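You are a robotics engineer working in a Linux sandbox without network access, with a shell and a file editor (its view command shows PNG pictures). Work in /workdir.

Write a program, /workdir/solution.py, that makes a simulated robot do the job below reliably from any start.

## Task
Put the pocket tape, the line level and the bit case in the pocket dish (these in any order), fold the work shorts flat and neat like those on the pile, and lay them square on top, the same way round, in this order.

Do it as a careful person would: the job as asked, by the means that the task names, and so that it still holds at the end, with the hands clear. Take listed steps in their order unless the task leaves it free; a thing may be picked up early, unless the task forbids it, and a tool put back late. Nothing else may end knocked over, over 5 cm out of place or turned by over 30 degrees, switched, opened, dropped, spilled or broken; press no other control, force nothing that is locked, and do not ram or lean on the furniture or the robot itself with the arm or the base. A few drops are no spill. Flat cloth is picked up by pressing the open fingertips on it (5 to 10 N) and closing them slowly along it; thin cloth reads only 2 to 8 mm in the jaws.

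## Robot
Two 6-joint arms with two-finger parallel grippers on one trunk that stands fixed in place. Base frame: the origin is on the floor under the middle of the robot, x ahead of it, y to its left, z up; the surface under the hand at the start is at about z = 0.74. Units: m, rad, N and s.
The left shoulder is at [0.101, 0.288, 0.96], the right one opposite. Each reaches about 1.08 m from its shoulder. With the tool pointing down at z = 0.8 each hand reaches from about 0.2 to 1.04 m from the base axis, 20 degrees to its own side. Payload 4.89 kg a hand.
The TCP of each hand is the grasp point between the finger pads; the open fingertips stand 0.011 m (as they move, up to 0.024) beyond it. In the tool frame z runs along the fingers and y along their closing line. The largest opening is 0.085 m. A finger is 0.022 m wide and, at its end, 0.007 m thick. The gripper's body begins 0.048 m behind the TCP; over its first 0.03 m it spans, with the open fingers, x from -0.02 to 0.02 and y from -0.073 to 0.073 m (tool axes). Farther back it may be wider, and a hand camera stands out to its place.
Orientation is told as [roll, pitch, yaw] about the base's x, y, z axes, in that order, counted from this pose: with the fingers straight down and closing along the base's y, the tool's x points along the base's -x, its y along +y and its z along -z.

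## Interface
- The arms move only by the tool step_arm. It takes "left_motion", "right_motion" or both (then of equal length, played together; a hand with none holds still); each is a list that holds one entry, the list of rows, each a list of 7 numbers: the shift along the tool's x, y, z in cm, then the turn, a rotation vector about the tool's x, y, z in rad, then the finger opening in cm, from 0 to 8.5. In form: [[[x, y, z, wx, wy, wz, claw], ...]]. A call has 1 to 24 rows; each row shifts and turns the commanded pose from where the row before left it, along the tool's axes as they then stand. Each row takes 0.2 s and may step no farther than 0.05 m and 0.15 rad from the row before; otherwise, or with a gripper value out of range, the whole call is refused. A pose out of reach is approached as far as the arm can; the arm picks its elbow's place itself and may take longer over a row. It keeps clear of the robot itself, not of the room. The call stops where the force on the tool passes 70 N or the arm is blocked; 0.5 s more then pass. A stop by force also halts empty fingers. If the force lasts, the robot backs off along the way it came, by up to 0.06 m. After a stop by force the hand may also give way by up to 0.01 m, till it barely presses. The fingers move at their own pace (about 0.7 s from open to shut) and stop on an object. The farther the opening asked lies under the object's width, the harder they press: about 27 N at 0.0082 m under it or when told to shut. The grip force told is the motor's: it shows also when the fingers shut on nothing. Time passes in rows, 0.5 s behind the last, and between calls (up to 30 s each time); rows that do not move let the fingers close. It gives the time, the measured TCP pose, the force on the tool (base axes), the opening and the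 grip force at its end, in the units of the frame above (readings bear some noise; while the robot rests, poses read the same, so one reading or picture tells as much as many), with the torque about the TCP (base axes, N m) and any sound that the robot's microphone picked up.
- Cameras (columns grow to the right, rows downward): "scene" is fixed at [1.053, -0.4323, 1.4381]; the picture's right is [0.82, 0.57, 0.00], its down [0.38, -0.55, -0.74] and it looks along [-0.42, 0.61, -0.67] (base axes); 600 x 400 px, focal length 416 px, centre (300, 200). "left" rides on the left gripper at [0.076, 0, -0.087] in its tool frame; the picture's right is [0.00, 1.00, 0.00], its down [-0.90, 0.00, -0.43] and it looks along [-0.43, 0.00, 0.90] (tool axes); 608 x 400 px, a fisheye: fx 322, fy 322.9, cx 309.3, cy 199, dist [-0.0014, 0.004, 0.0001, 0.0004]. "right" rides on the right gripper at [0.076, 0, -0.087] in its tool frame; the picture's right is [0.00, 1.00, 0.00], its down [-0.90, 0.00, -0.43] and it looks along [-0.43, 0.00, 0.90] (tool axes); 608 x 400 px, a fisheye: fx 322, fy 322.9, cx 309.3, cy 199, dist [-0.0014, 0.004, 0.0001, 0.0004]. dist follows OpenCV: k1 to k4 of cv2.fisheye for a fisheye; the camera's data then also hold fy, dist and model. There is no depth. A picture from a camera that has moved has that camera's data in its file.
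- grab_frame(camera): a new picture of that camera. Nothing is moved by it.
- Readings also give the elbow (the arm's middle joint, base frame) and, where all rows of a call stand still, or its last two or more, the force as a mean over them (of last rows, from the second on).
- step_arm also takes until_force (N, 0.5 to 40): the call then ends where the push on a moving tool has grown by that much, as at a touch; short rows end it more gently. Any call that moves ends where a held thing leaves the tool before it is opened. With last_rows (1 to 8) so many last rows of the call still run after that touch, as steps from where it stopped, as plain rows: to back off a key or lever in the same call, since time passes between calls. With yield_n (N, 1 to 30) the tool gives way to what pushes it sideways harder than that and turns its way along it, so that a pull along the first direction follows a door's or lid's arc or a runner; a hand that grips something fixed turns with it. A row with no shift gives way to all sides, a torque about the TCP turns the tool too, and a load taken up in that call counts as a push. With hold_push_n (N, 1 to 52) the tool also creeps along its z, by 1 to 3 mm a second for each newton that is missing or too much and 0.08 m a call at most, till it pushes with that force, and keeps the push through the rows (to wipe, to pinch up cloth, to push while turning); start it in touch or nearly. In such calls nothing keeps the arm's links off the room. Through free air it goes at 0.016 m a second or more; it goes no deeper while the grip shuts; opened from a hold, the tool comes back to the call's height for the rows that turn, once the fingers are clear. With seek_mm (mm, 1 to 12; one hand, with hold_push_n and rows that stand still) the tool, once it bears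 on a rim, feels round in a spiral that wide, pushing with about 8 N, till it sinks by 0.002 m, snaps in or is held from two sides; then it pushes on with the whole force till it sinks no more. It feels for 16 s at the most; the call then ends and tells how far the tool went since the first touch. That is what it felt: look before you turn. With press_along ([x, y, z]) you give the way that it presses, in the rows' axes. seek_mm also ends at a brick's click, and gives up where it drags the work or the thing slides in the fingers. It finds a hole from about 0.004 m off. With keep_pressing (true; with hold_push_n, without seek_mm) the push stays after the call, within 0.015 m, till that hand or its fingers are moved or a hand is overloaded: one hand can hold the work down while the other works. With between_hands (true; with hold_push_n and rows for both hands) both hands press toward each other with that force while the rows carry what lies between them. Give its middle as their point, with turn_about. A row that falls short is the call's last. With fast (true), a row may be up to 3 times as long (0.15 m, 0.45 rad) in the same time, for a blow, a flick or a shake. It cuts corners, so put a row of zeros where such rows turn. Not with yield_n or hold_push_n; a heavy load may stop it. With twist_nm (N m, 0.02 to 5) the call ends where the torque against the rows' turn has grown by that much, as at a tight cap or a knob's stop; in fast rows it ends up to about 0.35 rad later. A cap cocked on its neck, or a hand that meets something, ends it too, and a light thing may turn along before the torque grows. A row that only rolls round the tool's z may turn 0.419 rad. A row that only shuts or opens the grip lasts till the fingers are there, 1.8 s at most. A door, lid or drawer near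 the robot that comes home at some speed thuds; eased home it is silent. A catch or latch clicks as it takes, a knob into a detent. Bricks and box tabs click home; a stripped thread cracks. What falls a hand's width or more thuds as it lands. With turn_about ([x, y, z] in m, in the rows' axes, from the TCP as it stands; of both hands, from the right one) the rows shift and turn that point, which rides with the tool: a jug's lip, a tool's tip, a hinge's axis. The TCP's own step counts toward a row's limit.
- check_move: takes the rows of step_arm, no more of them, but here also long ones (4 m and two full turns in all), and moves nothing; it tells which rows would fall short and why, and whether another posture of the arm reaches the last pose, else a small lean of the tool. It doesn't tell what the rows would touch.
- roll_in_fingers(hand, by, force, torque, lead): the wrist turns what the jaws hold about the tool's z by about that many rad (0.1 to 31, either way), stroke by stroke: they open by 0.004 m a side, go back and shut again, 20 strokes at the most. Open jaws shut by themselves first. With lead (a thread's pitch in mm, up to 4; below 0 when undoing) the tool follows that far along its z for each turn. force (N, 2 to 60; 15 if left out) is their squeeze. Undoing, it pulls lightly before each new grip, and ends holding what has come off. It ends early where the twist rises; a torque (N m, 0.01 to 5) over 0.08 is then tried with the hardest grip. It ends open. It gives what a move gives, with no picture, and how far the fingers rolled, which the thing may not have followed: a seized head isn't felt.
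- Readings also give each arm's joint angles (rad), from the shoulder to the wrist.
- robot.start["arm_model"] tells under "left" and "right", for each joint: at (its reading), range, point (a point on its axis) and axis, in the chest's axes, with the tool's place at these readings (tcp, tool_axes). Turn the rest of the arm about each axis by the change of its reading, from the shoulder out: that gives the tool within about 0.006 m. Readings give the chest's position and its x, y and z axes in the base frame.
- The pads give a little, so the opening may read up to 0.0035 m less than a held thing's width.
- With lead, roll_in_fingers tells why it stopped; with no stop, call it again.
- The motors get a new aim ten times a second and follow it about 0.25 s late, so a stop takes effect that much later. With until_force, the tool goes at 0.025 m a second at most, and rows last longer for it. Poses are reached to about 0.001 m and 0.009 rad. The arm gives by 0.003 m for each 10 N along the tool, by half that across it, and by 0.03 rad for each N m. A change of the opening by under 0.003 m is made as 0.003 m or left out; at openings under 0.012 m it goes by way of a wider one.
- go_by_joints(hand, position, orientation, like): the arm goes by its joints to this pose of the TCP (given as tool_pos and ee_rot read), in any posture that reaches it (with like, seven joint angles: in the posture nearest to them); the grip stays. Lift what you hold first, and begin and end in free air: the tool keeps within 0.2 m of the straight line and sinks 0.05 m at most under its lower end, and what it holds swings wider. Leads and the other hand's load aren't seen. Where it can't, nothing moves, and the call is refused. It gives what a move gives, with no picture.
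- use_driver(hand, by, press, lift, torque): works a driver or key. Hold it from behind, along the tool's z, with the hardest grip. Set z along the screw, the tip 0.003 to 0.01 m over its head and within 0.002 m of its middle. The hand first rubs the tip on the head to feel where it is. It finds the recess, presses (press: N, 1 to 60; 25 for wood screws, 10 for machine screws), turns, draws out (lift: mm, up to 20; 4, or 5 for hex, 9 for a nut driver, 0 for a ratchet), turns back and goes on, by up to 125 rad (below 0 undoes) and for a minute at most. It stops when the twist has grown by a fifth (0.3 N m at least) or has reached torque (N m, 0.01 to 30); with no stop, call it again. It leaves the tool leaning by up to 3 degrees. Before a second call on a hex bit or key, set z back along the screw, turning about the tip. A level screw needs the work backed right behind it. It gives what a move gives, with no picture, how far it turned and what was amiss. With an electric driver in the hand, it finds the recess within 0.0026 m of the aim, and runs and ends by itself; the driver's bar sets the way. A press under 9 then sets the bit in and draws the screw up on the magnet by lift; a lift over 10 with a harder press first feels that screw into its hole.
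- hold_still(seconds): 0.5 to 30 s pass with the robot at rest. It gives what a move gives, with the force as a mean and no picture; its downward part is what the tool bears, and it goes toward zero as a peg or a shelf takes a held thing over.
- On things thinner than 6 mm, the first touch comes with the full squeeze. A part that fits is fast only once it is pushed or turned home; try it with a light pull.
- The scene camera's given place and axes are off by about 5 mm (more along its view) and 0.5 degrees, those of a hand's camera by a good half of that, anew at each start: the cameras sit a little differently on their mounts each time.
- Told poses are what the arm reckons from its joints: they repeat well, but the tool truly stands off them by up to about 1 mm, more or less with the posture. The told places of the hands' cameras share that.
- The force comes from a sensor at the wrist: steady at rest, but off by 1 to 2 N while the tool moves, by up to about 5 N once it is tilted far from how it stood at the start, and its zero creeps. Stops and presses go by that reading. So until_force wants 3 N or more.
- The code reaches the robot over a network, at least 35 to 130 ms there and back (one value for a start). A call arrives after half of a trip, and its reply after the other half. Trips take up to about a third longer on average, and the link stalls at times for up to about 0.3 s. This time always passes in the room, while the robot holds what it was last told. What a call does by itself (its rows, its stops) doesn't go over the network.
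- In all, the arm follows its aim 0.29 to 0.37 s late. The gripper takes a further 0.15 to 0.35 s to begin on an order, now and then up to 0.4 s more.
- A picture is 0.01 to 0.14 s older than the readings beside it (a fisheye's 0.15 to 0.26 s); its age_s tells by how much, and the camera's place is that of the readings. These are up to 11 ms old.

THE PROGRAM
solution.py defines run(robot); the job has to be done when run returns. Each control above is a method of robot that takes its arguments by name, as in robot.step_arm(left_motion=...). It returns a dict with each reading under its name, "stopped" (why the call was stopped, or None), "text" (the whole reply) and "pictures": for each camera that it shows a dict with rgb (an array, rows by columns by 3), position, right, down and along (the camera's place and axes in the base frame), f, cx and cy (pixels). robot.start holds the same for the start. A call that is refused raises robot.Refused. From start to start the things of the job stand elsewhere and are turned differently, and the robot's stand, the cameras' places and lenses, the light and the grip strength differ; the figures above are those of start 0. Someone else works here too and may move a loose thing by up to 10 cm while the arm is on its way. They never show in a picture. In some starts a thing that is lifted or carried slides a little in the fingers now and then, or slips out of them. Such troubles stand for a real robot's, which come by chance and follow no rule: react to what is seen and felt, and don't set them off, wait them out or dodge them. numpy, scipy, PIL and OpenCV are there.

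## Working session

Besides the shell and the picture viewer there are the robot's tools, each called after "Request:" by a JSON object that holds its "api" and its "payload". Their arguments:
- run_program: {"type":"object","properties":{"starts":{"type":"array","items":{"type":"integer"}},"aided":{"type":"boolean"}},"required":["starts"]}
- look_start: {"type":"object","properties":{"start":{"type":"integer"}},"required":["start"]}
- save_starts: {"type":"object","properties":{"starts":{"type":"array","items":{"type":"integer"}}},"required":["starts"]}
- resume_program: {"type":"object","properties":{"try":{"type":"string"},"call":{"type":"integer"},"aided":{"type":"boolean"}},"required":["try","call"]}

Start 0 reads:
time_s: 0.0
left_tool_pos: [0.5427, 0.4292, 1.0553]
left_ee_rot: [0.0, 0.0, 0.0]
left_force: [0.0, 0.0, 0.0]
left_wrist_torque: [0.0, 0.0, 0.0]
left_opening: 0.0851
left_gripper_force: 0.0
left_joint angles: [-0.3, -0.044, 0.0, 1.838, 1.796, 1.571, -0.3]
left_elbow: [0.044, 0.4081, 1.3851]
right_tool_pos: [0.6207, -0.1125, 1.003]
right_ee_rot: [0.0, 0.0, 0.001]
right_force: [0.0, 0.0, 0.0]
right_wrist_torque: [0.0, 0.0, 0.0]
right_opening: 0.0851
right_gripper_force: 0.1
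right_joint angles: [0.29, 0.36, 0.0, 1.503, 1.862, 1.571, 0.291]
right_elbow: [0.201, -0.3699, 1.358]
chest position: [0.0001, 0.0002, 0.9601]
chest axes: [[1.0, 0.0, 0.0], [0.0, 1.0, 0.0], [0.0, 0.0, 1.0]]
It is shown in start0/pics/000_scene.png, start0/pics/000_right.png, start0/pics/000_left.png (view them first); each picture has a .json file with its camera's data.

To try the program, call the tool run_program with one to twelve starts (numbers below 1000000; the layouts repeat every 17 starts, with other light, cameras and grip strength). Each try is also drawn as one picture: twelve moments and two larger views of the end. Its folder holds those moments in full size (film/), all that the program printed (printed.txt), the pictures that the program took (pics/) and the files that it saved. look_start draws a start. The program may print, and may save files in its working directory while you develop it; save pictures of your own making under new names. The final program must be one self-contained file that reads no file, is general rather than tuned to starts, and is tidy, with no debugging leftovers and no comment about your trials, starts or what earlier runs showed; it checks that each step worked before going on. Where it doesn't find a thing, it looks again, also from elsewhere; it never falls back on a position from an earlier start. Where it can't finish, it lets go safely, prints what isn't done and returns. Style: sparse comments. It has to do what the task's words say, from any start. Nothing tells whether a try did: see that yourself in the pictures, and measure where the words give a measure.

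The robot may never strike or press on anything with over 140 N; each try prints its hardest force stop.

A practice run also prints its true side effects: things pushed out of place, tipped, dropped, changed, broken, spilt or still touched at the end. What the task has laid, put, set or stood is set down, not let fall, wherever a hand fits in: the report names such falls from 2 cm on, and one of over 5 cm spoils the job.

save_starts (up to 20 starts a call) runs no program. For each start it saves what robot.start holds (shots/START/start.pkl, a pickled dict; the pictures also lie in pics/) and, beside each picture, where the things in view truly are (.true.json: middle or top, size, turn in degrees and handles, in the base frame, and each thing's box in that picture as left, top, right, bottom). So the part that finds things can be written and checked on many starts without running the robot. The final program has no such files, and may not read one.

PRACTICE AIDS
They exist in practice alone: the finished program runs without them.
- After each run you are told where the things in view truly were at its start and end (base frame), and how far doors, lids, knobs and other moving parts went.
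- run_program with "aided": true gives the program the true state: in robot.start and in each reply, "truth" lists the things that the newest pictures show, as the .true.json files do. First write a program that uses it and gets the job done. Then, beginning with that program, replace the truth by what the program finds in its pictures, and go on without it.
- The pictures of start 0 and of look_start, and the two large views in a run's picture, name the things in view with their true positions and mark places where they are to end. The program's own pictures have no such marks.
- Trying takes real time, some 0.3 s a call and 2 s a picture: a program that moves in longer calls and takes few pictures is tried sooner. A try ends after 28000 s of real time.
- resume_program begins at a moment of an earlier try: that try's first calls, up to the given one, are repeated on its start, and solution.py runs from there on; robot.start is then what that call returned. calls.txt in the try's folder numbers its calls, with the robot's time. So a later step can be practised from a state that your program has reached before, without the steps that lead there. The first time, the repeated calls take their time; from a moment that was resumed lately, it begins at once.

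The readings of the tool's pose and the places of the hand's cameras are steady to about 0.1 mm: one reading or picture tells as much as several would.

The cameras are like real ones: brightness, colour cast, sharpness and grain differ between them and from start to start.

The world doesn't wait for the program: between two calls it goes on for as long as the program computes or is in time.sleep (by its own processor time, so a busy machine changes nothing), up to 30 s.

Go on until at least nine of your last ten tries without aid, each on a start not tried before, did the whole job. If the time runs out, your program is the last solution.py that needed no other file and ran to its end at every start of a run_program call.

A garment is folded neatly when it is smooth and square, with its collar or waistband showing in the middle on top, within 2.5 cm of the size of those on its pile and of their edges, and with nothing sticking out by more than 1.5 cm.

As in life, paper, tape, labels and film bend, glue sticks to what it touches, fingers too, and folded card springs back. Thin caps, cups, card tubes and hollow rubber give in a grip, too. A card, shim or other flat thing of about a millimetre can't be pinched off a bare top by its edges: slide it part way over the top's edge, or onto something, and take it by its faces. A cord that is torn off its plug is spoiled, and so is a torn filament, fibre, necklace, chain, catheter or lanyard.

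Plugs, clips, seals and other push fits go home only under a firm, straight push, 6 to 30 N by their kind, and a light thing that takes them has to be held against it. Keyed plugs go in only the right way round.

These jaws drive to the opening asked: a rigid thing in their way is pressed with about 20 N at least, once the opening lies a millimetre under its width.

```bash
cd /workdir; ls -laR . | head -50; cat start0/pics/*.json; nproc; free -g; python3 -V; python3 -c "import cv2, scipy, numpy; print(cv2.__version__, scipy.__version__, numpy.__version__)"; pip list 2>/dev/null
```

```text
.:
total 16
drwxr-xr-x  4 agent agent 4096 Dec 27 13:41 .
drwxr-xr-x 22 root  root  4096 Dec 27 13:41 ..
drwxr-xr-x  2 agent agent 4096 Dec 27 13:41 pics
drwxr-xr-x  3 agent agent 4096 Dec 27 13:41 start0

./pics:
total 8
drwxr-xr-x 2 agent agent 4096 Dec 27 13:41 .
drwxr-xr-x 4 agent agent 4096 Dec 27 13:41 ..

./start0:
total 12
drwxr-xr-x 3 agent agent 4096 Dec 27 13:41 .
drwxr-xr-x 4 agent agent 4096 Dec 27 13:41 ..
drwxr-xr-x 2 agent agent 4096 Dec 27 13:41 pics

./start0/pics:
total 920
drwxr-xr-x 2 agent agent   4096 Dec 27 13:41 .
drwxr-xr-x 3 agent agent   4096 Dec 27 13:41 ..
-rw-r--r-- 1 agent agent    269 Jan  1  1970 000_left.json
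-rw-r--r-- 1 agent agent 308971 Jan  1  1970 000_left.png
-rw-r--r-- 1 agent agent    272 Jan  1  1970 000_right.json
-rw-r--r-- 1 agent agent 305046 Jan  1  1970 000_right.png
-rw-r--r-- 1 agent agent    197 Jan  1  1970 000_scene.json
-rw-r--r-- 1 agent agent 302502 Jan  1  1970 000_scene.png
{"position": [0.4668, 0.4289, 1.142], "right": [0.0001, 1.0, -0.002], "down": [0.9027, 0.0008, 0.4304], "along": [0.4304, -0.0019, -0.9027], "f": 322.0, "cx": 309.3, "cy": 199.0, "fy": 322.9, "dist": [-0.0014, 0.004, 0.0001, 0.0004], "model": "fisheye", "age_s": 0.207}{"position": [0.5451, -0.1114, 1.0902], "right": [0.0008, 1.0, -0.0018], "down": [0.9027, 0.0001, 0.4302], "along": [0.4302, -0.0019, -0.9027], "f": 322.0, "cx": 309.3, "cy": 199.0, "fy": 322.9, "dist": [-0.0014, 0.004, 0.0001, 0.0004], "model": "fisheye", "age_s": 0.257}{"position": [1.053, -0.4323, 1.4381], "right": [0.8242, 0.5663, 0.0], "down": [0.3796, -0.5525, -0.7421], "along": [-0.4202, 0.6116, -0.6703], "f": 415.6, "cx": 300.0, "cy": 200.0, "age_s": 0.043}2
               total        used        free      shared  buff/cache   available
Mem:               3           0           3           0           0           3
Swap:              0           0           0
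Python 3.13.15
4.12.0 1.16.1 2.3.5
```

View /workdir/start0/pics/000_scene.png

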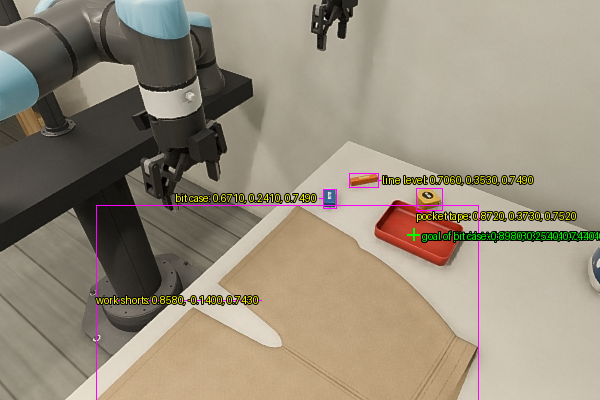

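View /workdir/start0/pics/000_right.png

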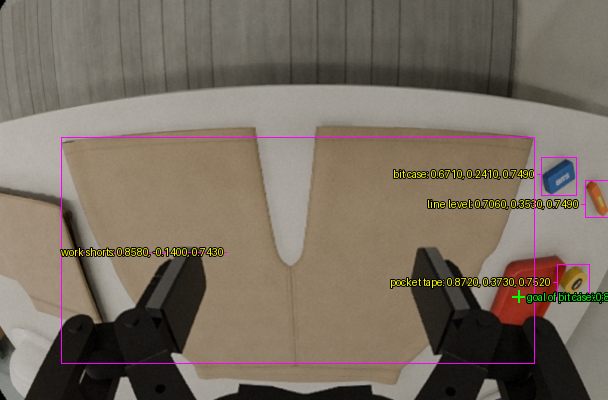

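View /workdir/start0/pics/000_left.png

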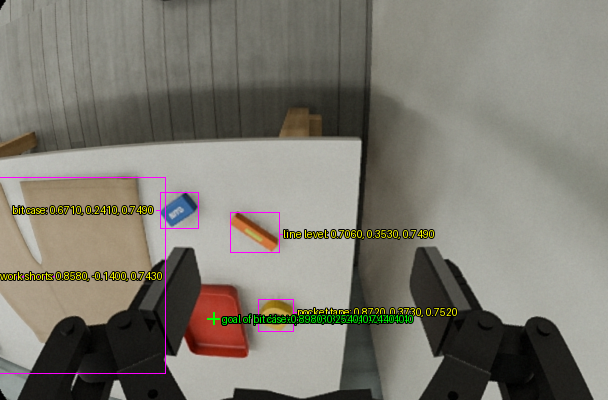

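Request:
{"api": "save_starts", "payload": {"starts": [0,1,2,3,4,5,6,7,8,9,10,11,12,13,14,15,16]}}

```text
shots/0: start.pkl, pics/000_scene.true.json, pics/000_right.true.json, pics/000_left.true.json
shots/1: start.pkl, pics/000_scene.true.json, pics/000_right.true.json, pics/000_left.true.json
shots/2: start.pkl, pics/000_scene.true.json, pics/000_right.true.json, pics/000_left.true.json
shots/3: start.pkl, pics/000_scene.true.json, pics/000_right.true.json, pics/000_left.true.json
shots/4: start.pkl, pics/000_scene.true.json, pics/000_right.true.json, pics/000_left.true.json
shots/5: start.pkl, pics/000_scene.true.json, pics/000_right.true.json, pics/000_left.true.json
shots/6: start.pkl, pics/000_scene.true.json, pics/000_right.true.json, pics/000_left.true.json
shots/7: start.pkl, pics/000_scene.true.json, pics/000_right.true.json, pics/000_left.true.json
shots/8: start.pkl, pics/000_scene.true.json, pics/000_right.true.json, pics/000_left.true.json
shots/9: start.pkl, pics/000_scene.true.json, pics/000_right.true.json, pics/000_left.true.json
shots/10: start.pkl, pics/000_scene.true.json, pics/000_right.true.json, pics/000_left.true.json
shots/11: start.pkl, pics/000_scene.true.json, pics/000_right.true.json, pics/000_left.true.json
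shots/12: start.pkl, pics/000_scene.true.json, pics/000_right.true.json, pics/000_left.true.json
shots/13: start.pkl, pics/000_scene.true.json, pics/000_right.true.json, pics/000_left.true.json
shots/14: start.pkl, pics/000_scene.true.json, pics/000_right.true.json, pics/000_left.true.json
shots/15: start.pkl, pics/000_scene.true.json, pics/000_right.true.json, pics/000_left.true.json
shots/16: start.pkl, pics/000_scene.true.json, pics/000_right.true.json, pics/000_left.true.json
```

```bash
cd /workdir; ls -R shots/0; cat shots/0/pics/*.true.json; python3 -c "
import pickle
d=pickle.load(open('shots/0/start.pkl','rb'))
for k,v in d.items():
    if k=='pictures':
        for c,p in v.items():
            print(c,{a:(b.shape if a=='rgb' else b) for a,b in p.items()})
    else: print(k,repr(v))
"
```

```text
shots/0:
pics
start.pkl

shots/0/pics:
000_left.json
000_left.png
000_left.true.json
000_right.json
000_right.png
000_right.true.json
000_scene.json
000_scene.png
000_scene.true.json
{"time_s": 0.0, "things": [{"name": "pocket tape", "centre": [0.872, 0.373, 0.752], "size": [0.053, 0.048, 0.024], "yaw": 145.0, "tilt": 0, "foot_top_z": [0.74, 0.764], "box": [258, 299, 293, 331]}, {"name": "dish", "top": [0.898, 0.254, 0.744], "size": [0.114, 0.164], "yaw": -89.0}, {"name": "line level", "centre": [0.706, 0.353, 0.749], "size": [0.075, 0.016, 0.018], "yaw": 51.0, "tilt": 0, "foot_top_z": [0.74, 0.758], "box": [230, 212, 279, 252]}, {"name": "bit case", "centre": [0.671, 0.241, 0.749], "size": [0.052, 0.03, 0.018], "yaw": 122.0, "tilt": 0, "foot_top_z": [0.74, 0.758], "box": [160, 192, 198, 228]}, {"name": "work shorts", "centre": [0.858, -0.14, 0.743], "corners": [[1.099, 0.055, 0.751], [0.62, 0.177, 0.747], [0.62, -0.457, 0.746], [1.1, -0.338, 0.747]], "top_z": 0.758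, "own_corners": [[0.62, 0.177, 0.747], [0.62, -0.457, 0.746], [1.1, -0.338, 0.747], [1.099, 0.055, 0.751]], "lies_open": 1.0, "neck": [1.1, -0.14, 0.742], "box": [-56, 177, 165, 373]}]}{"time_s": 0.0, "things": [{"name": "pocket tape", "centre": [0.872, 0.373, 0.752], "size": [0.053, 0.048, 0.024], "yaw": 145.0, "tilt": 0, "foot_top_z": [0.74, 0.764], "box": [557, 264, 589, 300]}, {"name": "dish", "top": [0.898, 0.254, 0.744], "size": [0.114, 0.164], "yaw": -89.0}, {"name": "line level", "centre": [0.706, 0.353, 0.749], "size": [0.075, 0.016, 0.018], "yaw": 51.0, "tilt": 0, "foot_top_z": [0.74, 0.758], "box": [585, 180, 608, 217]}, {"name": "bit case", "centre": [0.671, 0.241, 0.749], "size": [0.052, 0.03, 0.018], "yaw": 122.0, "tilt": 0, "foot_top_z": [0.74, 0.758], "box": [541, 157, 576, 195]}, {"name": "work shorts", "centre": [0.858, -0.14, 0.743], "corners": [[1.099, 0.055, 0.751], [0.62, 0.177, 0.747], [0.62, -0.457, 0.746], [1.1, -0.338, 0.747]], "top_z": 0.758, "own_corners": [[0.62, 0.177, 0.747], [0.62, -0.457, 0.746], [1.1, -0.338, 0.747], [1.099, 0.055, 0.751]], "lies_open": 1.0, "neck": [1.1, -0.14, 0.742], "box": [61, 137, 534, 363]}]}{"time_s": 0.0, "things": [{"name": "pocket tape", "centre": [0.872, 0.373, 0.752], "size": [0.053, 0.048, 0.024], "yaw": 145.0, "tilt": 0, "foot_top_z": [0.74, 0.764], "box": [416, 188, 442, 210]}, {"name": "dish", "top": [0.898, 0.254, 0.744], "size": [0.114, 0.164], "yaw": -89.0}, {"name": "line level", "centre": [0.706, 0.353, 0.749], "size": [0.075, 0.016, 0.018], "yaw": 51.0, "tilt": 0, "foot_top_z": [0.74, 0.758], "box": [349, 173, 378, 187]}, {"name": "bit case", "centre": [0.671, 0.241, 0.749], "size": [0.052, 0.03, 0.018], "yaw": 122.0, "tilt": 0, "foot_top_z": [0.74, 0.758], "box": [323, 189, 336, 208]}, {"name": "work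 shorts", "centre": [0.858, -0.14, 0.743], "corners": [[1.099, 0.055, 0.751], [0.62, 0.177, 0.747], [0.62, -0.457, 0.746], [1.1, -0.338, 0.747]], "top_z": 0.758, "own_corners": [[0.62, 0.177, 0.747], [0.62, -0.457, 0.746], [1.1, -0.338, 0.747], [1.099, 0.055, 0.751]], "lies_open": 1.0, "neck": [1.1, -0.14, 0.742], "box": [96, 205, 478, 400]}]}stopped None
text 'time_s: 0.0\nleft_tool_pos: [0.5427, 0.4292, 1.0553]\nleft_ee_rot: [0.0, 0.0, 0.0]\nleft_force: [0.0, 0.0, 0.0]\nleft_wrist_torque: [0.0, 0.0, 0.0]\nleft_opening: 0.0851\nleft_gripper_force: 0.0\nleft_joint angles: [-0.3, -0.044, 0.0, 1.838, 1.796, 1.571, -0.3]\nleft_elbow: [0.044, 0.4081, 1.3851]\nright_tool_pos: [0.6207, -0.1125, 1.003]\nright_ee_rot: [0.0, 0.0, 0.001]\nright_force: [0.0, 0.0, 0.0]\nright_wrist_torque: [0.0, 0.0, 0.0]\nright_opening: 0.0851\nright_gripper_force: 0.1\nright_joint angles: [0.29, 0.36, 0.0, 1.503, 1.862, 1.571, 0.291]\nright_elbow: [0.201, -0.3699, 1.358]\nchest position: [0.0001, 0.0002, 0.9601]\nchest axes: [[1.0, 0.0, 0.0], [0.0, 1.0, 0.0], [0.0, 0.0, 1.0]]'
time_s 0.0
left_tool_pos [0.5427, 0.4292, 1.0553]
left_ee_rot [0.0, 0.0, 0.0]
left_force [0.0, 0.0, 0.0]
left_wrist_torque [0.0, 0.0, 0.0]
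left_opening 0.0851
left_gripper_force 0.0
left_joint angles [-0.3, -0.044, 0.0, 1.838, 1.796, 1.571, -0.3]
left_elbow [0.044, 0.4081, 1.3851]
right_tool_pos [0.6207, -0.1125, 1.003]
right_ee_rot [0.0, 0.0, 0.001]
right_force [0.0, 0.0, 0.0]
right_wrist_torque [0.0, 0.0, 0.0]
right_opening 0.0851
right_gripper_force 0.1
right_joint angles [0.29, 0.36, 0.0, 1.503, 1.862, 1.571, 0.291]
right_elbow [0.201, -0.3699, 1.358]
chest position [0.0001, 0.0002, 0.9601]
chest axes [[1.0, 0.0, 0.0], [0.0, 1.0, 0.0], [0.0, 0.0, 1.0]]
scene {'position': array([ 1.053 , -0.4323,  1.4381]), 'right': array([0.8242, 0.5663, 0.    ]), 'down': array([ 0.3796, -0.5525, -0.7421]), 'along': array([-0.4202,  0.6116, -0.6703]), 'f': 415.6, 'cx': 300.0, 'cy': 200.0, 'age_s': 0.043, 'rgb': (400, 600, 3)}
right {'position': array([ 0.5451, -0.1114,  1.0902]), 'right': array([ 8.0e-04,  1.0e+00, -1.8e-03]), 'down': array([9.027e-01, 1.000e-04, 4.302e-01]), 'along': array([ 0.4302, -0.0019, -0.9027]), 'f': 322.0, 'cx': 309.3, 'cy': 199.0, 'fy': 322.9, 'dist': array([-0.0014,  0.004 ,  0.0001,  0.0004]), 'model': 'fisheye', 'age_s': 0.257, 'rgb': (400, 608, 3)}
left {'position': array([0.4668, 0.4289, 1.142 ]), 'right': array([ 1.e-04,  1.e+00, -2.e-03]), 'down': array([9.027e-01, 8.000e-04, 4.304e-01]), 'along': array([ 0.4304, -0.0019, -0.9027]), 'f': 322.0, 'cx': 309.3, 'cy': 199.0, 'fy': 322.9, 'dist': array([-0.0014,  0.004 ,  0.0001,  0.0004]), 'model': 'fisheye', 'age_s': 0.207, 'rgb': (400, 608, 3)}
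arm_model {'left': {'at': [-0.3002, -0.04346, 0.0, 1.83836, 1.79525, 1.57062, -0.3002], 'range': [[-2.96706, 2.96706], [-1.65806, 1.95477], [0.0, 0.0], [0.03491, 2.86234], [-1.15192, 4.76475], [-2.96706, 2.96706], [-3.05433, 3.05433]], 'point': [[0.06, 0.42, 0.0], [0.1008, 0.2882, 0.0], [0.1008, 0.2882, 0.0], [0.0444, 0.4079, 0.4246], [0.4095, 0.5209, 0.3375], [0.4471, 0.3996, 0.3375], [0.5427, 0.4291, 0.2375]], 'axis': [[0.0, 0.0, -1.0], [-0.2957, 0.9553, 0.0], [0.0, 0.0, 0.0], [-0.2957, 0.9553, 0.0], [0.2957, -0.9553, 0.0], [0.9553, 0.2957, 0.0003], [-0.0003, 0.0, 1.0]], 'slides': [False, False, False, False, False, False, False], 'tcp': [0.5427, 0.4291, 0.0954], 'tool_axes': [[-1.0, -0.0001, -0.0003], [-0.0001, 1.0, 0.0], [0.0003, 0.0, -1.0]]}, 'right': {'at': [0.29025, 0.35989, 0.0, 1.50238, 1.86262, 1.57045, 0.2906], 'range': [[-2.96706, 2.96706], [-1.65806, 1.95477], [0.0, 0.0], [0.03491, 2.86234], [-1.15192, 4.76475], [-2.96706, 2.96706], [-3.05433, 3.05433]], 'point': [[0.06, -0.42, 0.0], [0.0205, -0.2878, 0.0], [0.0205, -0.2878, 0.0], [0.2014, -0.3704, 0.3978], [0.5612, -0.263, 0.2851], [0.5248, -0.1413, 0.2851], [0.6207, -0.1126, 0.1852]], 'axis': [[0.0, 0.0, 1.0], [-0.2863, 0.9582, 0.0], [0.0, 0.0, 0.0], [-0.2863, 0.9582, 0.0], [0.2863, -0.9582, 0.0], [-0.9582, -0.2863, -0.0004], [0.0003, 0.0004, -1.0]], 'slides': [False, False, False, False, False, False, False], 'tcp': [0.6207, -0.1125, 0.0431], 'tool_axes': [[-1.0, 0.0003, -0.0003], [0.0003, 1.0, 0.0004], [0.0003, 0.0004, -1.0]]}}
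```

```bash
cd /workdir; mkdir -p v; cat > mont.py <<'E'
import pickle,cv2,numpy as np,sys
def mont(starts,out):
    rows=[]
    for s in starts:
        d=pickle.load(open(f'shots/{s}/start.pkl','rb'))
        ims=[]
        for c in ('scene','right','left'):
            im=d['pictures'][c]['rgb'][:,:600,::-1].copy()
            cv2.putText(im,f'{s} {c}',(5,20),0,0.7,(0,255,255),2)
            ims.append(im)
        rows.append(np.hstack(ims))
    cv2.imwrite(out,np.vstack(rows))
for i in range(0,17,3):
    mont(range(i,min(i+3,17)),f'v/m{i}.png')
E
python3 mont.py
```

```text
(no output)
```

View /workdir/v/m0.png

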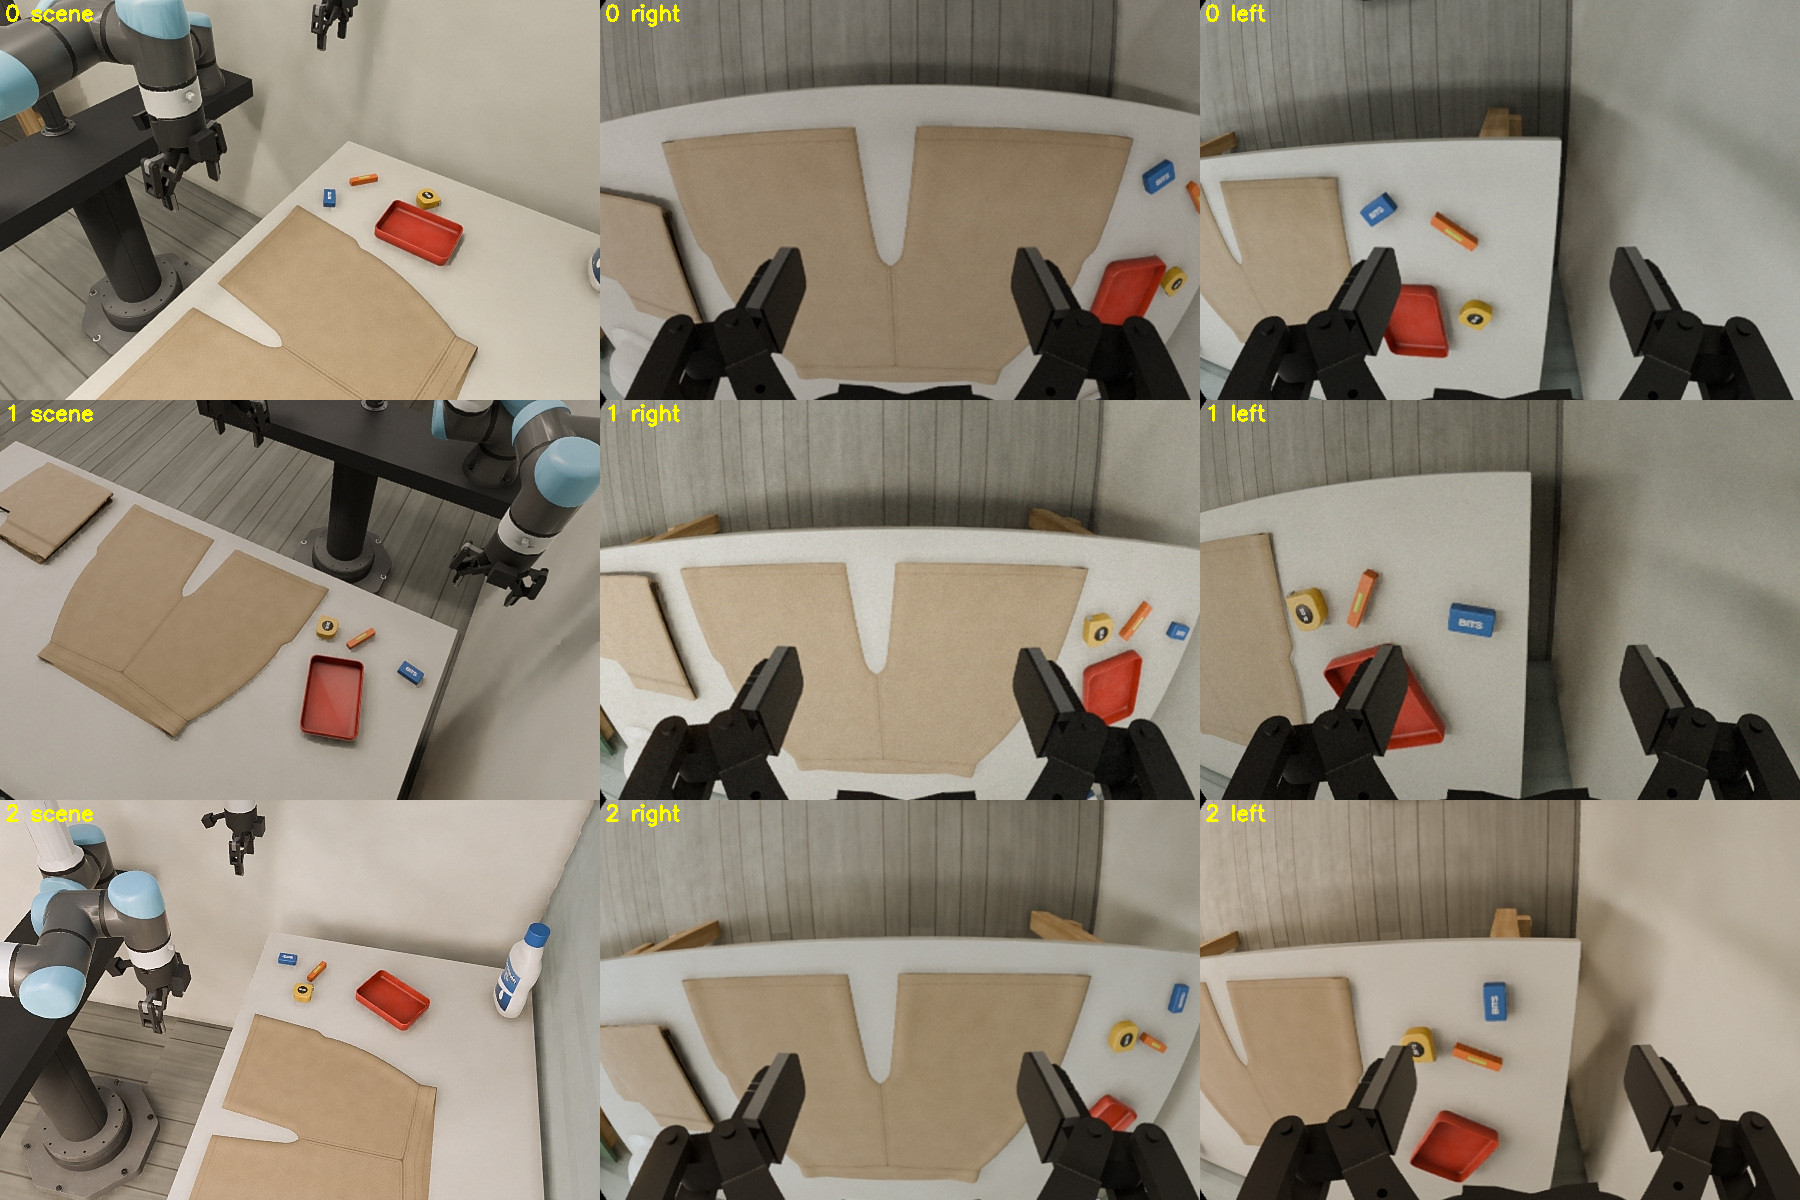

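View /workdir/v/m3.png

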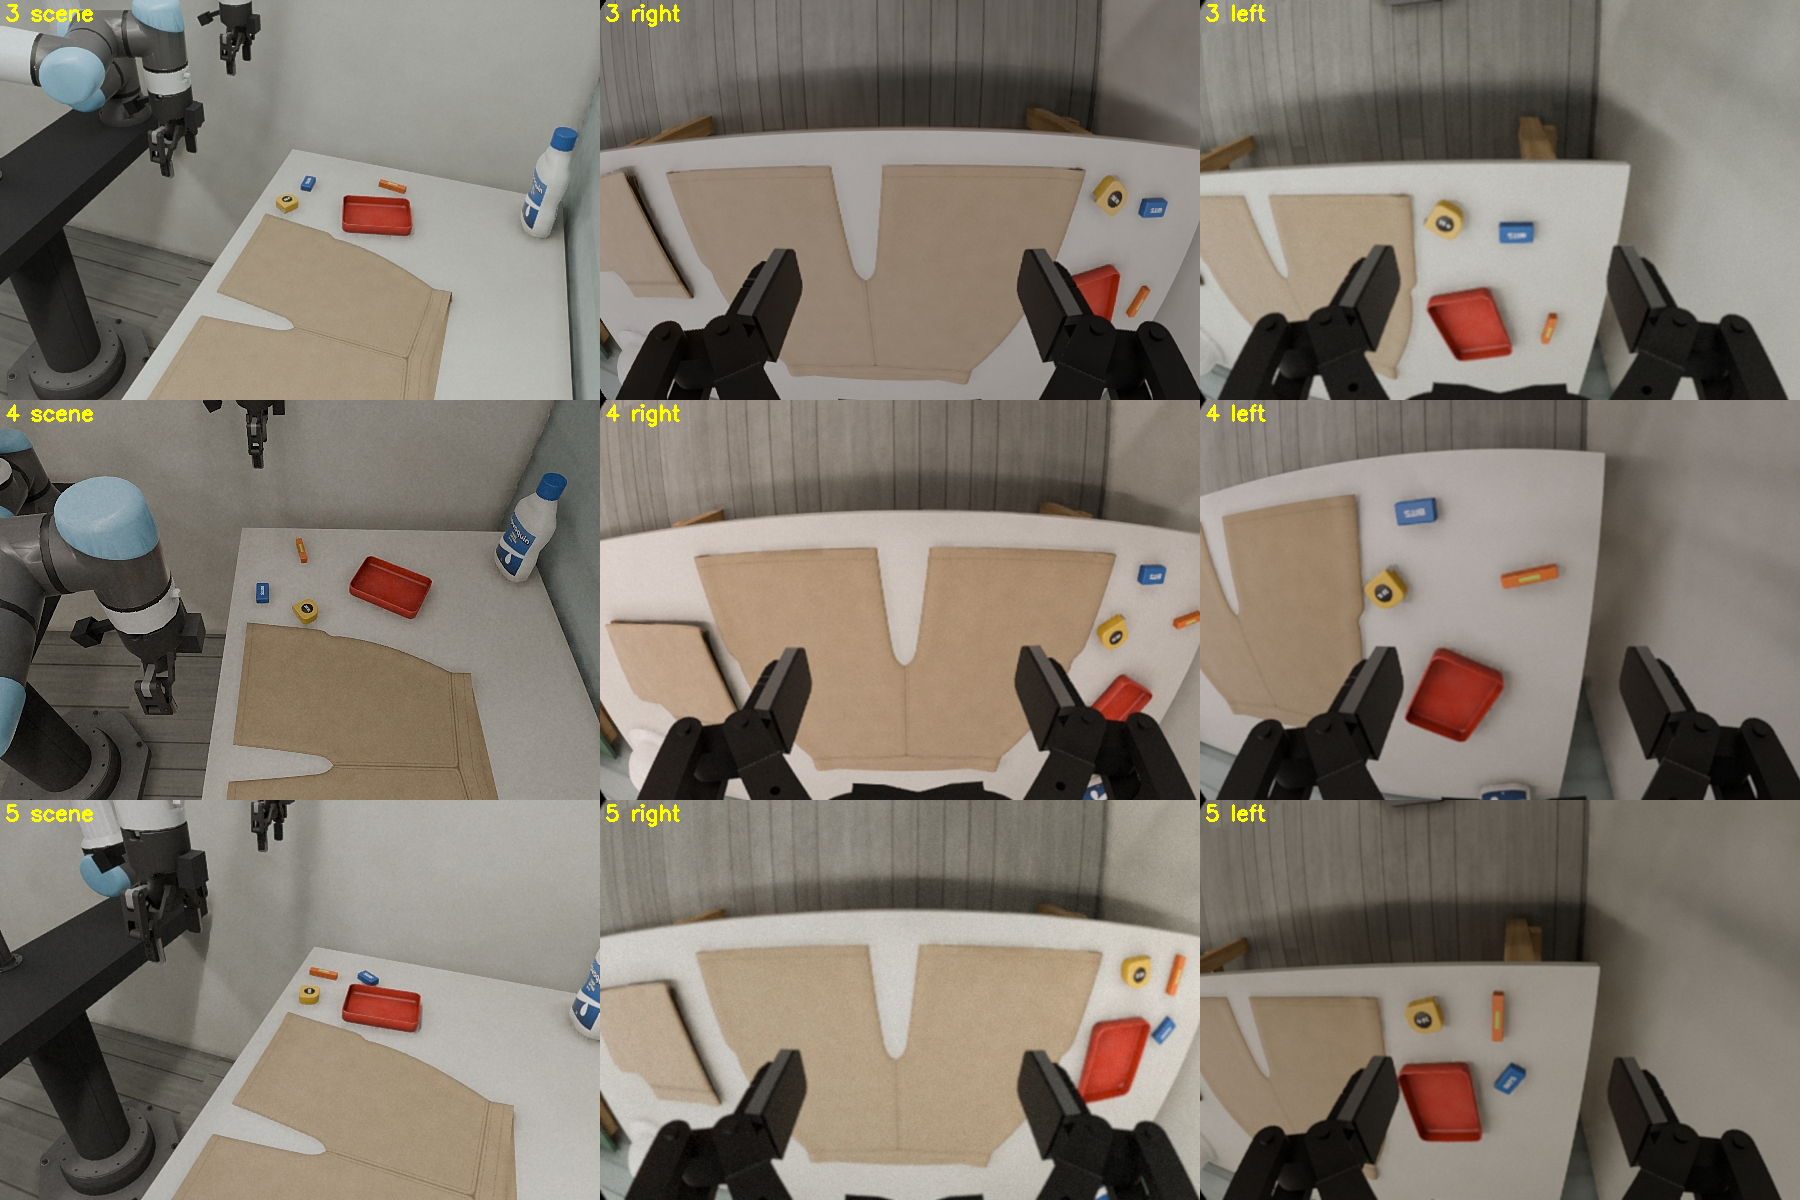

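```bash
cd /workdir; python3 -c "
import json,pickle
for s in range(17):
    T={}
    for c in ('scene','right','left'):
        for t in json.load(open(f'shots/{s}/pics/000_{c}.true.json'))['things']: T[t['name']]=t
    d=pickle.load(open(f'shots/{s}/start.pkl','rb'))
    print('==',s,d['left_tool_pos'],d['right_tool_pos'],d['chest position'],d['pictures']['scene']['position'])
    for n,t in sorted(T.items()):
        if 'shorts' in n: print('  ',n,t['own_corners'],t['neck'])
        else: print('  ',n,t.get('centre',t.get('top')),t.get('size'),t.get('yaw'))
"
```

```text
== 0 [0.5427, 0.4292, 1.0553] [0.6207, -0.1125, 1.003] [0.0001, 0.0002, 0.9601] [ 1.053  -0.4323  1.4381]
   bit case [0.671, 0.241, 0.749] [0.052, 0.03, 0.018] 122.0
   dish [0.898, 0.254, 0.744] [0.114, 0.164] -89.0
   line level [0.706, 0.353, 0.749] [0.075, 0.016, 0.018] 51.0
   pocket tape [0.872, 0.373, 0.752] [0.053, 0.048, 0.024] 145.0
   work shorts [[0.62, 0.177, 0.747], [0.62, -0.457, 0.746], [1.1, -0.338, 0.747], [1.099, 0.055, 0.751]] [1.1, -0.14, 0.742]
== 1 [0.6325, 0.4799, 0.9821] [0.5535, -0.0879, 1.063] [-0.0001, 0.0001, 0.9598] [1.1375 0.3688 1.6018]
   bit case [0.737, 0.435, 0.749] [0.052, 0.03, 0.018] 79.0
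   dish [0.869, 0.304, 0.744] [0.114, 0.164] -72.0
   line level [0.711, 0.303, 0.749] [0.075, 0.016, 0.018] -30.0
   pocket dish [0.869, 0.304, 0.755] [0.12, 0.17, 0.03] -72.0
   pocket tape [0.722, 0.221, 0.752] [0.053, 0.048, 0.024] 10.0
   work shorts [[0.62, 0.177, 0.747], [0.62, -0.457, 0.746], [1.1, -0.338, 0.747], [1.099, 0.055, 0.751]] [1.1, -0.14, 0.742]
== 2 [0.5435, 0.3615, 1.0487] [0.5427, -0.1396, 1.0581] [0.0001, 0.0001, 0.96] [ 0.9322 -0.7339  1.8725]
   bit case [0.657, 0.338, 0.749] [0.052, 0.03, 0.018] -178.0
   dish [0.964, 0.249, 0.744] [0.114, 0.164] -121.0
   line level [0.748, 0.31, 0.749] [0.075, 0.016, 0.018] -113.0
   pocket tape [0.727, 0.221, 0.752] [0.053, 0.048, 0.024] -175.0
   work shorts [[0.62, 0.127, 0.747], [0.62, -0.507, 0.746], [1.1, -0.388, 0.747], [1.099, 0.005, 0.751]] [1.1, -0.19, 0.742]
== 3 [0.5031, 0.3187, 1.0735] [0.5559, -0.072, 1.0467] [0.0, -0.0001, 0.9601] [ 1.049  -0.825   1.6117]
   bit case [0.681, 0.333, 0.749] [0.052, 0.03, 0.018] -89.0
   dish [0.887, 0.253, 0.744] [0.114, 0.164] -76.0
   line level [0.899, 0.398, 0.749] [0.075, 0.016, 0.018] -8.0
   pocket tape [0.657, 0.228, 0.752] [0.053, 0.048, 0.024] 57.0
   work shorts [[0.62, 0.177, 0.747], [0.62, -0.457, 0.746], [1.1, -0.338, 0.747], [1.099, 0.055, 0.751]] [1.1, -0.14, 0.742]
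== 4 [0.6547, 0.3306, 1.0612] [0.5798, -0.1825, 1.0523] [0.0001, -0.0001, 0.9599] [ 0.756  -0.487   1.5949]
   bit case [0.649, 0.212, 0.749] [0.052, 0.03, 0.018] -86.0
   dish [0.953, 0.234, 0.744] [0.114, 0.164] -118.0
   line level [0.739, 0.356, 0.749] [0.075, 0.016, 0.018] -77.0
   pocket dish [0.953, 0.234, 0.755] [0.12, 0.17, 0.03] -118.0
   pocket tape [0.755, 0.159, 0.752] [0.053, 0.048, 0.024] -57.0
   work shorts [[0.62, 0.127, 0.747], [0.62, -0.507, 0.746], [1.1, -0.388, 0.747], [1.099, 0.005, 0.751]] [1.1, -0.19, 0.742]
== 5 [0.5074, 0.3201, 1.069] [0.5769, -0.1675, 1.0774] [-0.0002, -0.0001, 0.9601] [ 0.9072 -0.5915  1.3499]
   bit case [0.763, 0.323, 0.749] [0.052, 0.03, 0.018] 147.0
   dish [0.82, 0.207, 0.744] [0.114, 0.164] -85.0
   line level [0.649, 0.306, 0.749] [0.075, 0.016, 0.018] -2.0
   pocket tape [0.646, 0.201, 0.752] [0.053, 0.048, 0.024] -77.0
   work shorts [[0.62, 0.127, 0.747], [0.62, -0.507, 0.746], [1.1, -0.388, 0.747], [1.099, 0.005, 0.751]] [1.1, -0.19, 0.742]
== 6 [0.6005, 0.4595, 1.066] [0.5548, -0.0822, 1.0051] [0.0001, -0.0001, 0.96] [1.2225 0.1531 1.599 ]
   bit case [0.624, 0.287, 0.749] [0.052, 0.03, 0.018] 172.0
   dish [0.901, 0.25, 0.744] [0.114, 0.164] -83.0
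   line level [0.747, 0.335, 0.749] [0.075, 0.016, 0.018] 70.0
   pocket tape [0.858, 0.43, 0.752] [0.053, 0.048, 0.024] -127.0
   work shorts [[0.62, 0.177, 0.747], [0.62, -0.457, 0.746], [1.1, -0.338, 0.747], [1.099, 0.055, 0.751]] [1.1, -0.14, 0.742]
== 7 [0.5449, 0.2606, 1.0157] [0.6248, -0.1624, 1.0106] [-0.0002, -0.0, 0.9599] [ 1.0075 -0.715   1.8492]
   bit case [0.62, 0.162, 0.749] [0.052, 0.03, 0.018] 69.0
   dish [0.893, 0.253, 0.744] [0.114, 0.164] -65.0
   line level [0.724, 0.326, 0.749] [0.075, 0.016, 0.018] -10.0
   pocket dish [0.893, 0.253, 0.755] [0.12, 0.17, 0.03] -65.0
   pocket tape [0.685, 0.25, 0.752] [0.053, 0.048, 0.024] 74.0
   work shorts [[0.62, 0.127, 0.746], [0.62, -0.507, 0.746], [1.1, -0.388, 0.747], [1.099, 0.005, 0.75]] [1.1, -0.19, 0.742]
== 8 [0.5945, 0.4531, 1.027] [0.5597, -0.0344, 1.0411] [-0.0, -0.0001, 0.96] [ 1.0638 -0.4187  1.553 ]
   bit case [0.725, 0.302, 0.749] [0.052, 0.03, 0.018] -115.0
   dish [0.959, 0.355, 0.744] [0.114, 0.164] -72.0
   line level [0.772, 0.4, 0.749] [0.075, 0.016, 0.018] -32.0
   pocket tape [0.652, 0.387, 0.752] [0.053, 0.048, 0.024] 39.0
   work shorts [[0.62, 0.227, 0.747], [0.62, -0.407, 0.746], [1.1, -0.288, 0.747], [1.099, 0.105, 0.751]] [1.1, -0.09, 0.742]
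== 9 [0.601, 0.2835, 1.0637] [0.5439, -0.1354, 1.0801] [0.0002, -0.0001, 0.96] [ 1.1012 -0.6021  1.375 ]
   bit case [0.639, 0.171, 0.749] [0.052, 0.03, 0.018] -25.0
   dish [0.956, 0.234, 0.744] [0.114, 0.164] -89.0
   line level [0.738, 0.287, 0.749] [0.075, 0.016, 0.018] 111.0
   pocket tape [0.74, 0.167, 0.752] [0.053, 0.048, 0.024] 41.0
   work shorts [[0.62, 0.127, 0.747], [0.62, -0.507, 0.746], [1.1, -0.388, 0.747], [1.099, 0.005, 0.751]] [1.1, -0.19, 0.742]
== 10 [0.4462, 0.3394, 1.03] [0.6124, -0.1851, 0.9992] [-0.0, 0.0001, 0.96] [1.1174 0.3436 1.6145]
   bit case [0.68, 0.188, 0.749] [0.052, 0.03, 0.018] 18.0
   dish [0.849, 0.261, 0.744] [0.114, 0.164] -117.0
   line level [0.624, 0.256, 0.749] [0.075, 0.016, 0.018] 88.0
   pocket tape [0.637, 0.377, 0.752] [0.053, 0.048, 0.024] 68.0
   work shorts [[0.62, 0.127, 0.747], [0.62, -0.507, 0.746], [1.1, -0.388, 0.747], [1.099, 0.005, 0.751]] [1.1, -0.19, 0.742]
== 11 [0.2791, 0.5678, 0.9782] [0.538, -0.1576, 1.0026] [0.0, 0.0002, 0.96] [ 1.0795 -0.8671  1.6173]
   bit case [0.65, 0.294, 0.749] [0.052, 0.03, 0.018] -127.0
   dish [0.941, 0.267, 0.744] [0.114, 0.164] -99.0
   line level [0.775, 0.233, 0.749] [0.075, 0.016, 0.018] 49.0
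   pocket tape [0.746, 0.377, 0.752] [0.053, 0.048, 0.024] -140.0
   work shorts [[0.62, 0.177, 0.747], [0.62, -0.457, 0.746], [1.1, -0.338, 0.747], [1.099, 0.055, 0.751]] [1.1, -0.14, 0.742]
== 12 [0.6206, 0.3599, 0.9751] [0.625, -0.1224, 1.0605] [0.0, 0.0001, 0.9601] [ 1.1517 -0.2536  1.6341]
   bit case [0.638, 0.182, 0.749] [0.052, 0.03, 0.018] -81.0
   dish [0.922, 0.257, 0.744] [0.114, 0.164] -61.0
   line level [0.689, 0.315, 0.749] [0.075, 0.016, 0.018] -173.0
   pocket dish [0.922, 0.257, 0.755] [0.12, 0.17, 0.03] -61.0
   pocket tape [0.734, 0.175, 0.752] [0.053, 0.048, 0.024] -62.0
   work shorts [[0.62, 0.127, 0.747], [0.62, -0.507, 0.746], [1.1, -0.388, 0.747], [1.099, 0.005, 0.751]] [1.1, -0.19, 0.742]
== 13 [0.5536, 0.3011, 1.08] [0.6671, -0.1818, 1.0077] [0.0001, 0.0001, 0.9597] [ 0.9435 -0.7243  1.8736]
   bit case [0.645, 0.193, 0.749] [0.052, 0.03, 0.018] -97.0
   dish [0.955, 0.235, 0.744] [0.114, 0.164] -88.0
   line level [0.759, 0.2, 0.749] [0.075, 0.016, 0.018] 79.0
   pocket tape [0.655, 0.27, 0.752] [0.053, 0.048, 0.024] 96.0
   work shorts [[0.62, 0.127, 0.747], [0.62, -0.507, 0.746], [1.1, -0.388, 0.747], [1.099, 0.005, 0.751]] [1.1, -0.19, 0.742]
== 14 [0.6989, 0.3356, 1.0336] [0.5437, -0.1366, 1.0286] [0.0002, -0.0, 0.9599] [ 1.2061 -0.3567  1.5134]
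   bit case [0.626, 0.264, 0.749] [0.052, 0.03, 0.018] -116.0
   dish [0.934, 0.203, 0.744] [0.114, 0.164] -108.0
   line level [0.685, 0.175, 0.749] [0.075, 0.016, 0.018] 93.0
   pocket dish [0.934, 0.203, 0.755] [0.12, 0.17, 0.03] -108.0
   pocket tape [0.763, 0.296, 0.752] [0.053, 0.048, 0.024] -51.0
   work shorts [[0.62, 0.127, 0.747], [0.62, -0.507, 0.746], [1.1, -0.388, 0.747], [1.099, 0.005, 0.751]] [1.1, -0.19, 0.742]
== 15 [0.5999, 0.3831, 1.0655] [0.5453, -0.1312, 0.9735] [0.0001, -0.0003, 0.9601] [ 1.1408 -0.4337  1.4859]
   bit case [0.618, 0.192, 0.749] [0.052, 0.03, 0.018] -32.0
   dish [0.899, 0.247, 0.744] [0.114, 0.164] -121.0
   line level [0.71, 0.309, 0.749] [0.075, 0.016, 0.018] 131.0
   pocket tape [0.696, 0.203, 0.752] [0.053, 0.048, 0.024] -114.0
   work shorts [[0.62, 0.127, 0.747], [0.62, -0.507, 0.746], [1.1, -0.388, 0.747], [1.099, 0.005, 0.751]] [1.1, -0.19, 0.742]
== 16 [0.5105, 0.4736, 1.0475] [0.5595, -0.0357, 1.0602] [0.0001, -0.0001, 0.96] [ 1.1829 -0.1778  1.5542]
   bit case [0.641, 0.368, 0.749] [0.052, 0.03, 0.018] -15.0
   dish [0.917, 0.314, 0.744] [0.114, 0.164] -102.0
   line level [0.727, 0.458, 0.749] [0.075, 0.016, 0.018] 155.0
   pocket tape [0.769, 0.348, 0.752] [0.053, 0.048, 0.024] -106.0
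   work shorts [[0.62, 0.227, 0.747], [0.62, -0.407, 0.746], [1.1, -0.288, 0.747], [1.099, 0.105, 0.751]] [1.1, -0.09, 0.742]
```

```bash
cd /workdir; python3 -c "
import pickle,cv2,numpy as np
ims=[]
for s in range(6,17):
    d=pickle.load(open(f'shots/{s}/start.pkl','rb'))
    im=cv2.resize(d['pictures']['right']['rgb'][:,:600,::-1].copy(),(450,300),interpolation=cv2.INTER_AREA)
    cv2.putText(im,f'{s}',(5,20),0,0.7,(0,255,255),2); ims.append(im)
d=pickle.load(open(f'shots/10/start.pkl','rb'))
ims.append(cv2.resize(d['pictures']['scene']['rgb'][:,:600,::-1].copy(),(450,300),interpolation=cv2.INTER_AREA))
cv2.imwrite('v/a.png',np.vstack([np.hstack(ims[i:i+4]) for i in (0,4,8)]))
"
```

```text
(no output)
```

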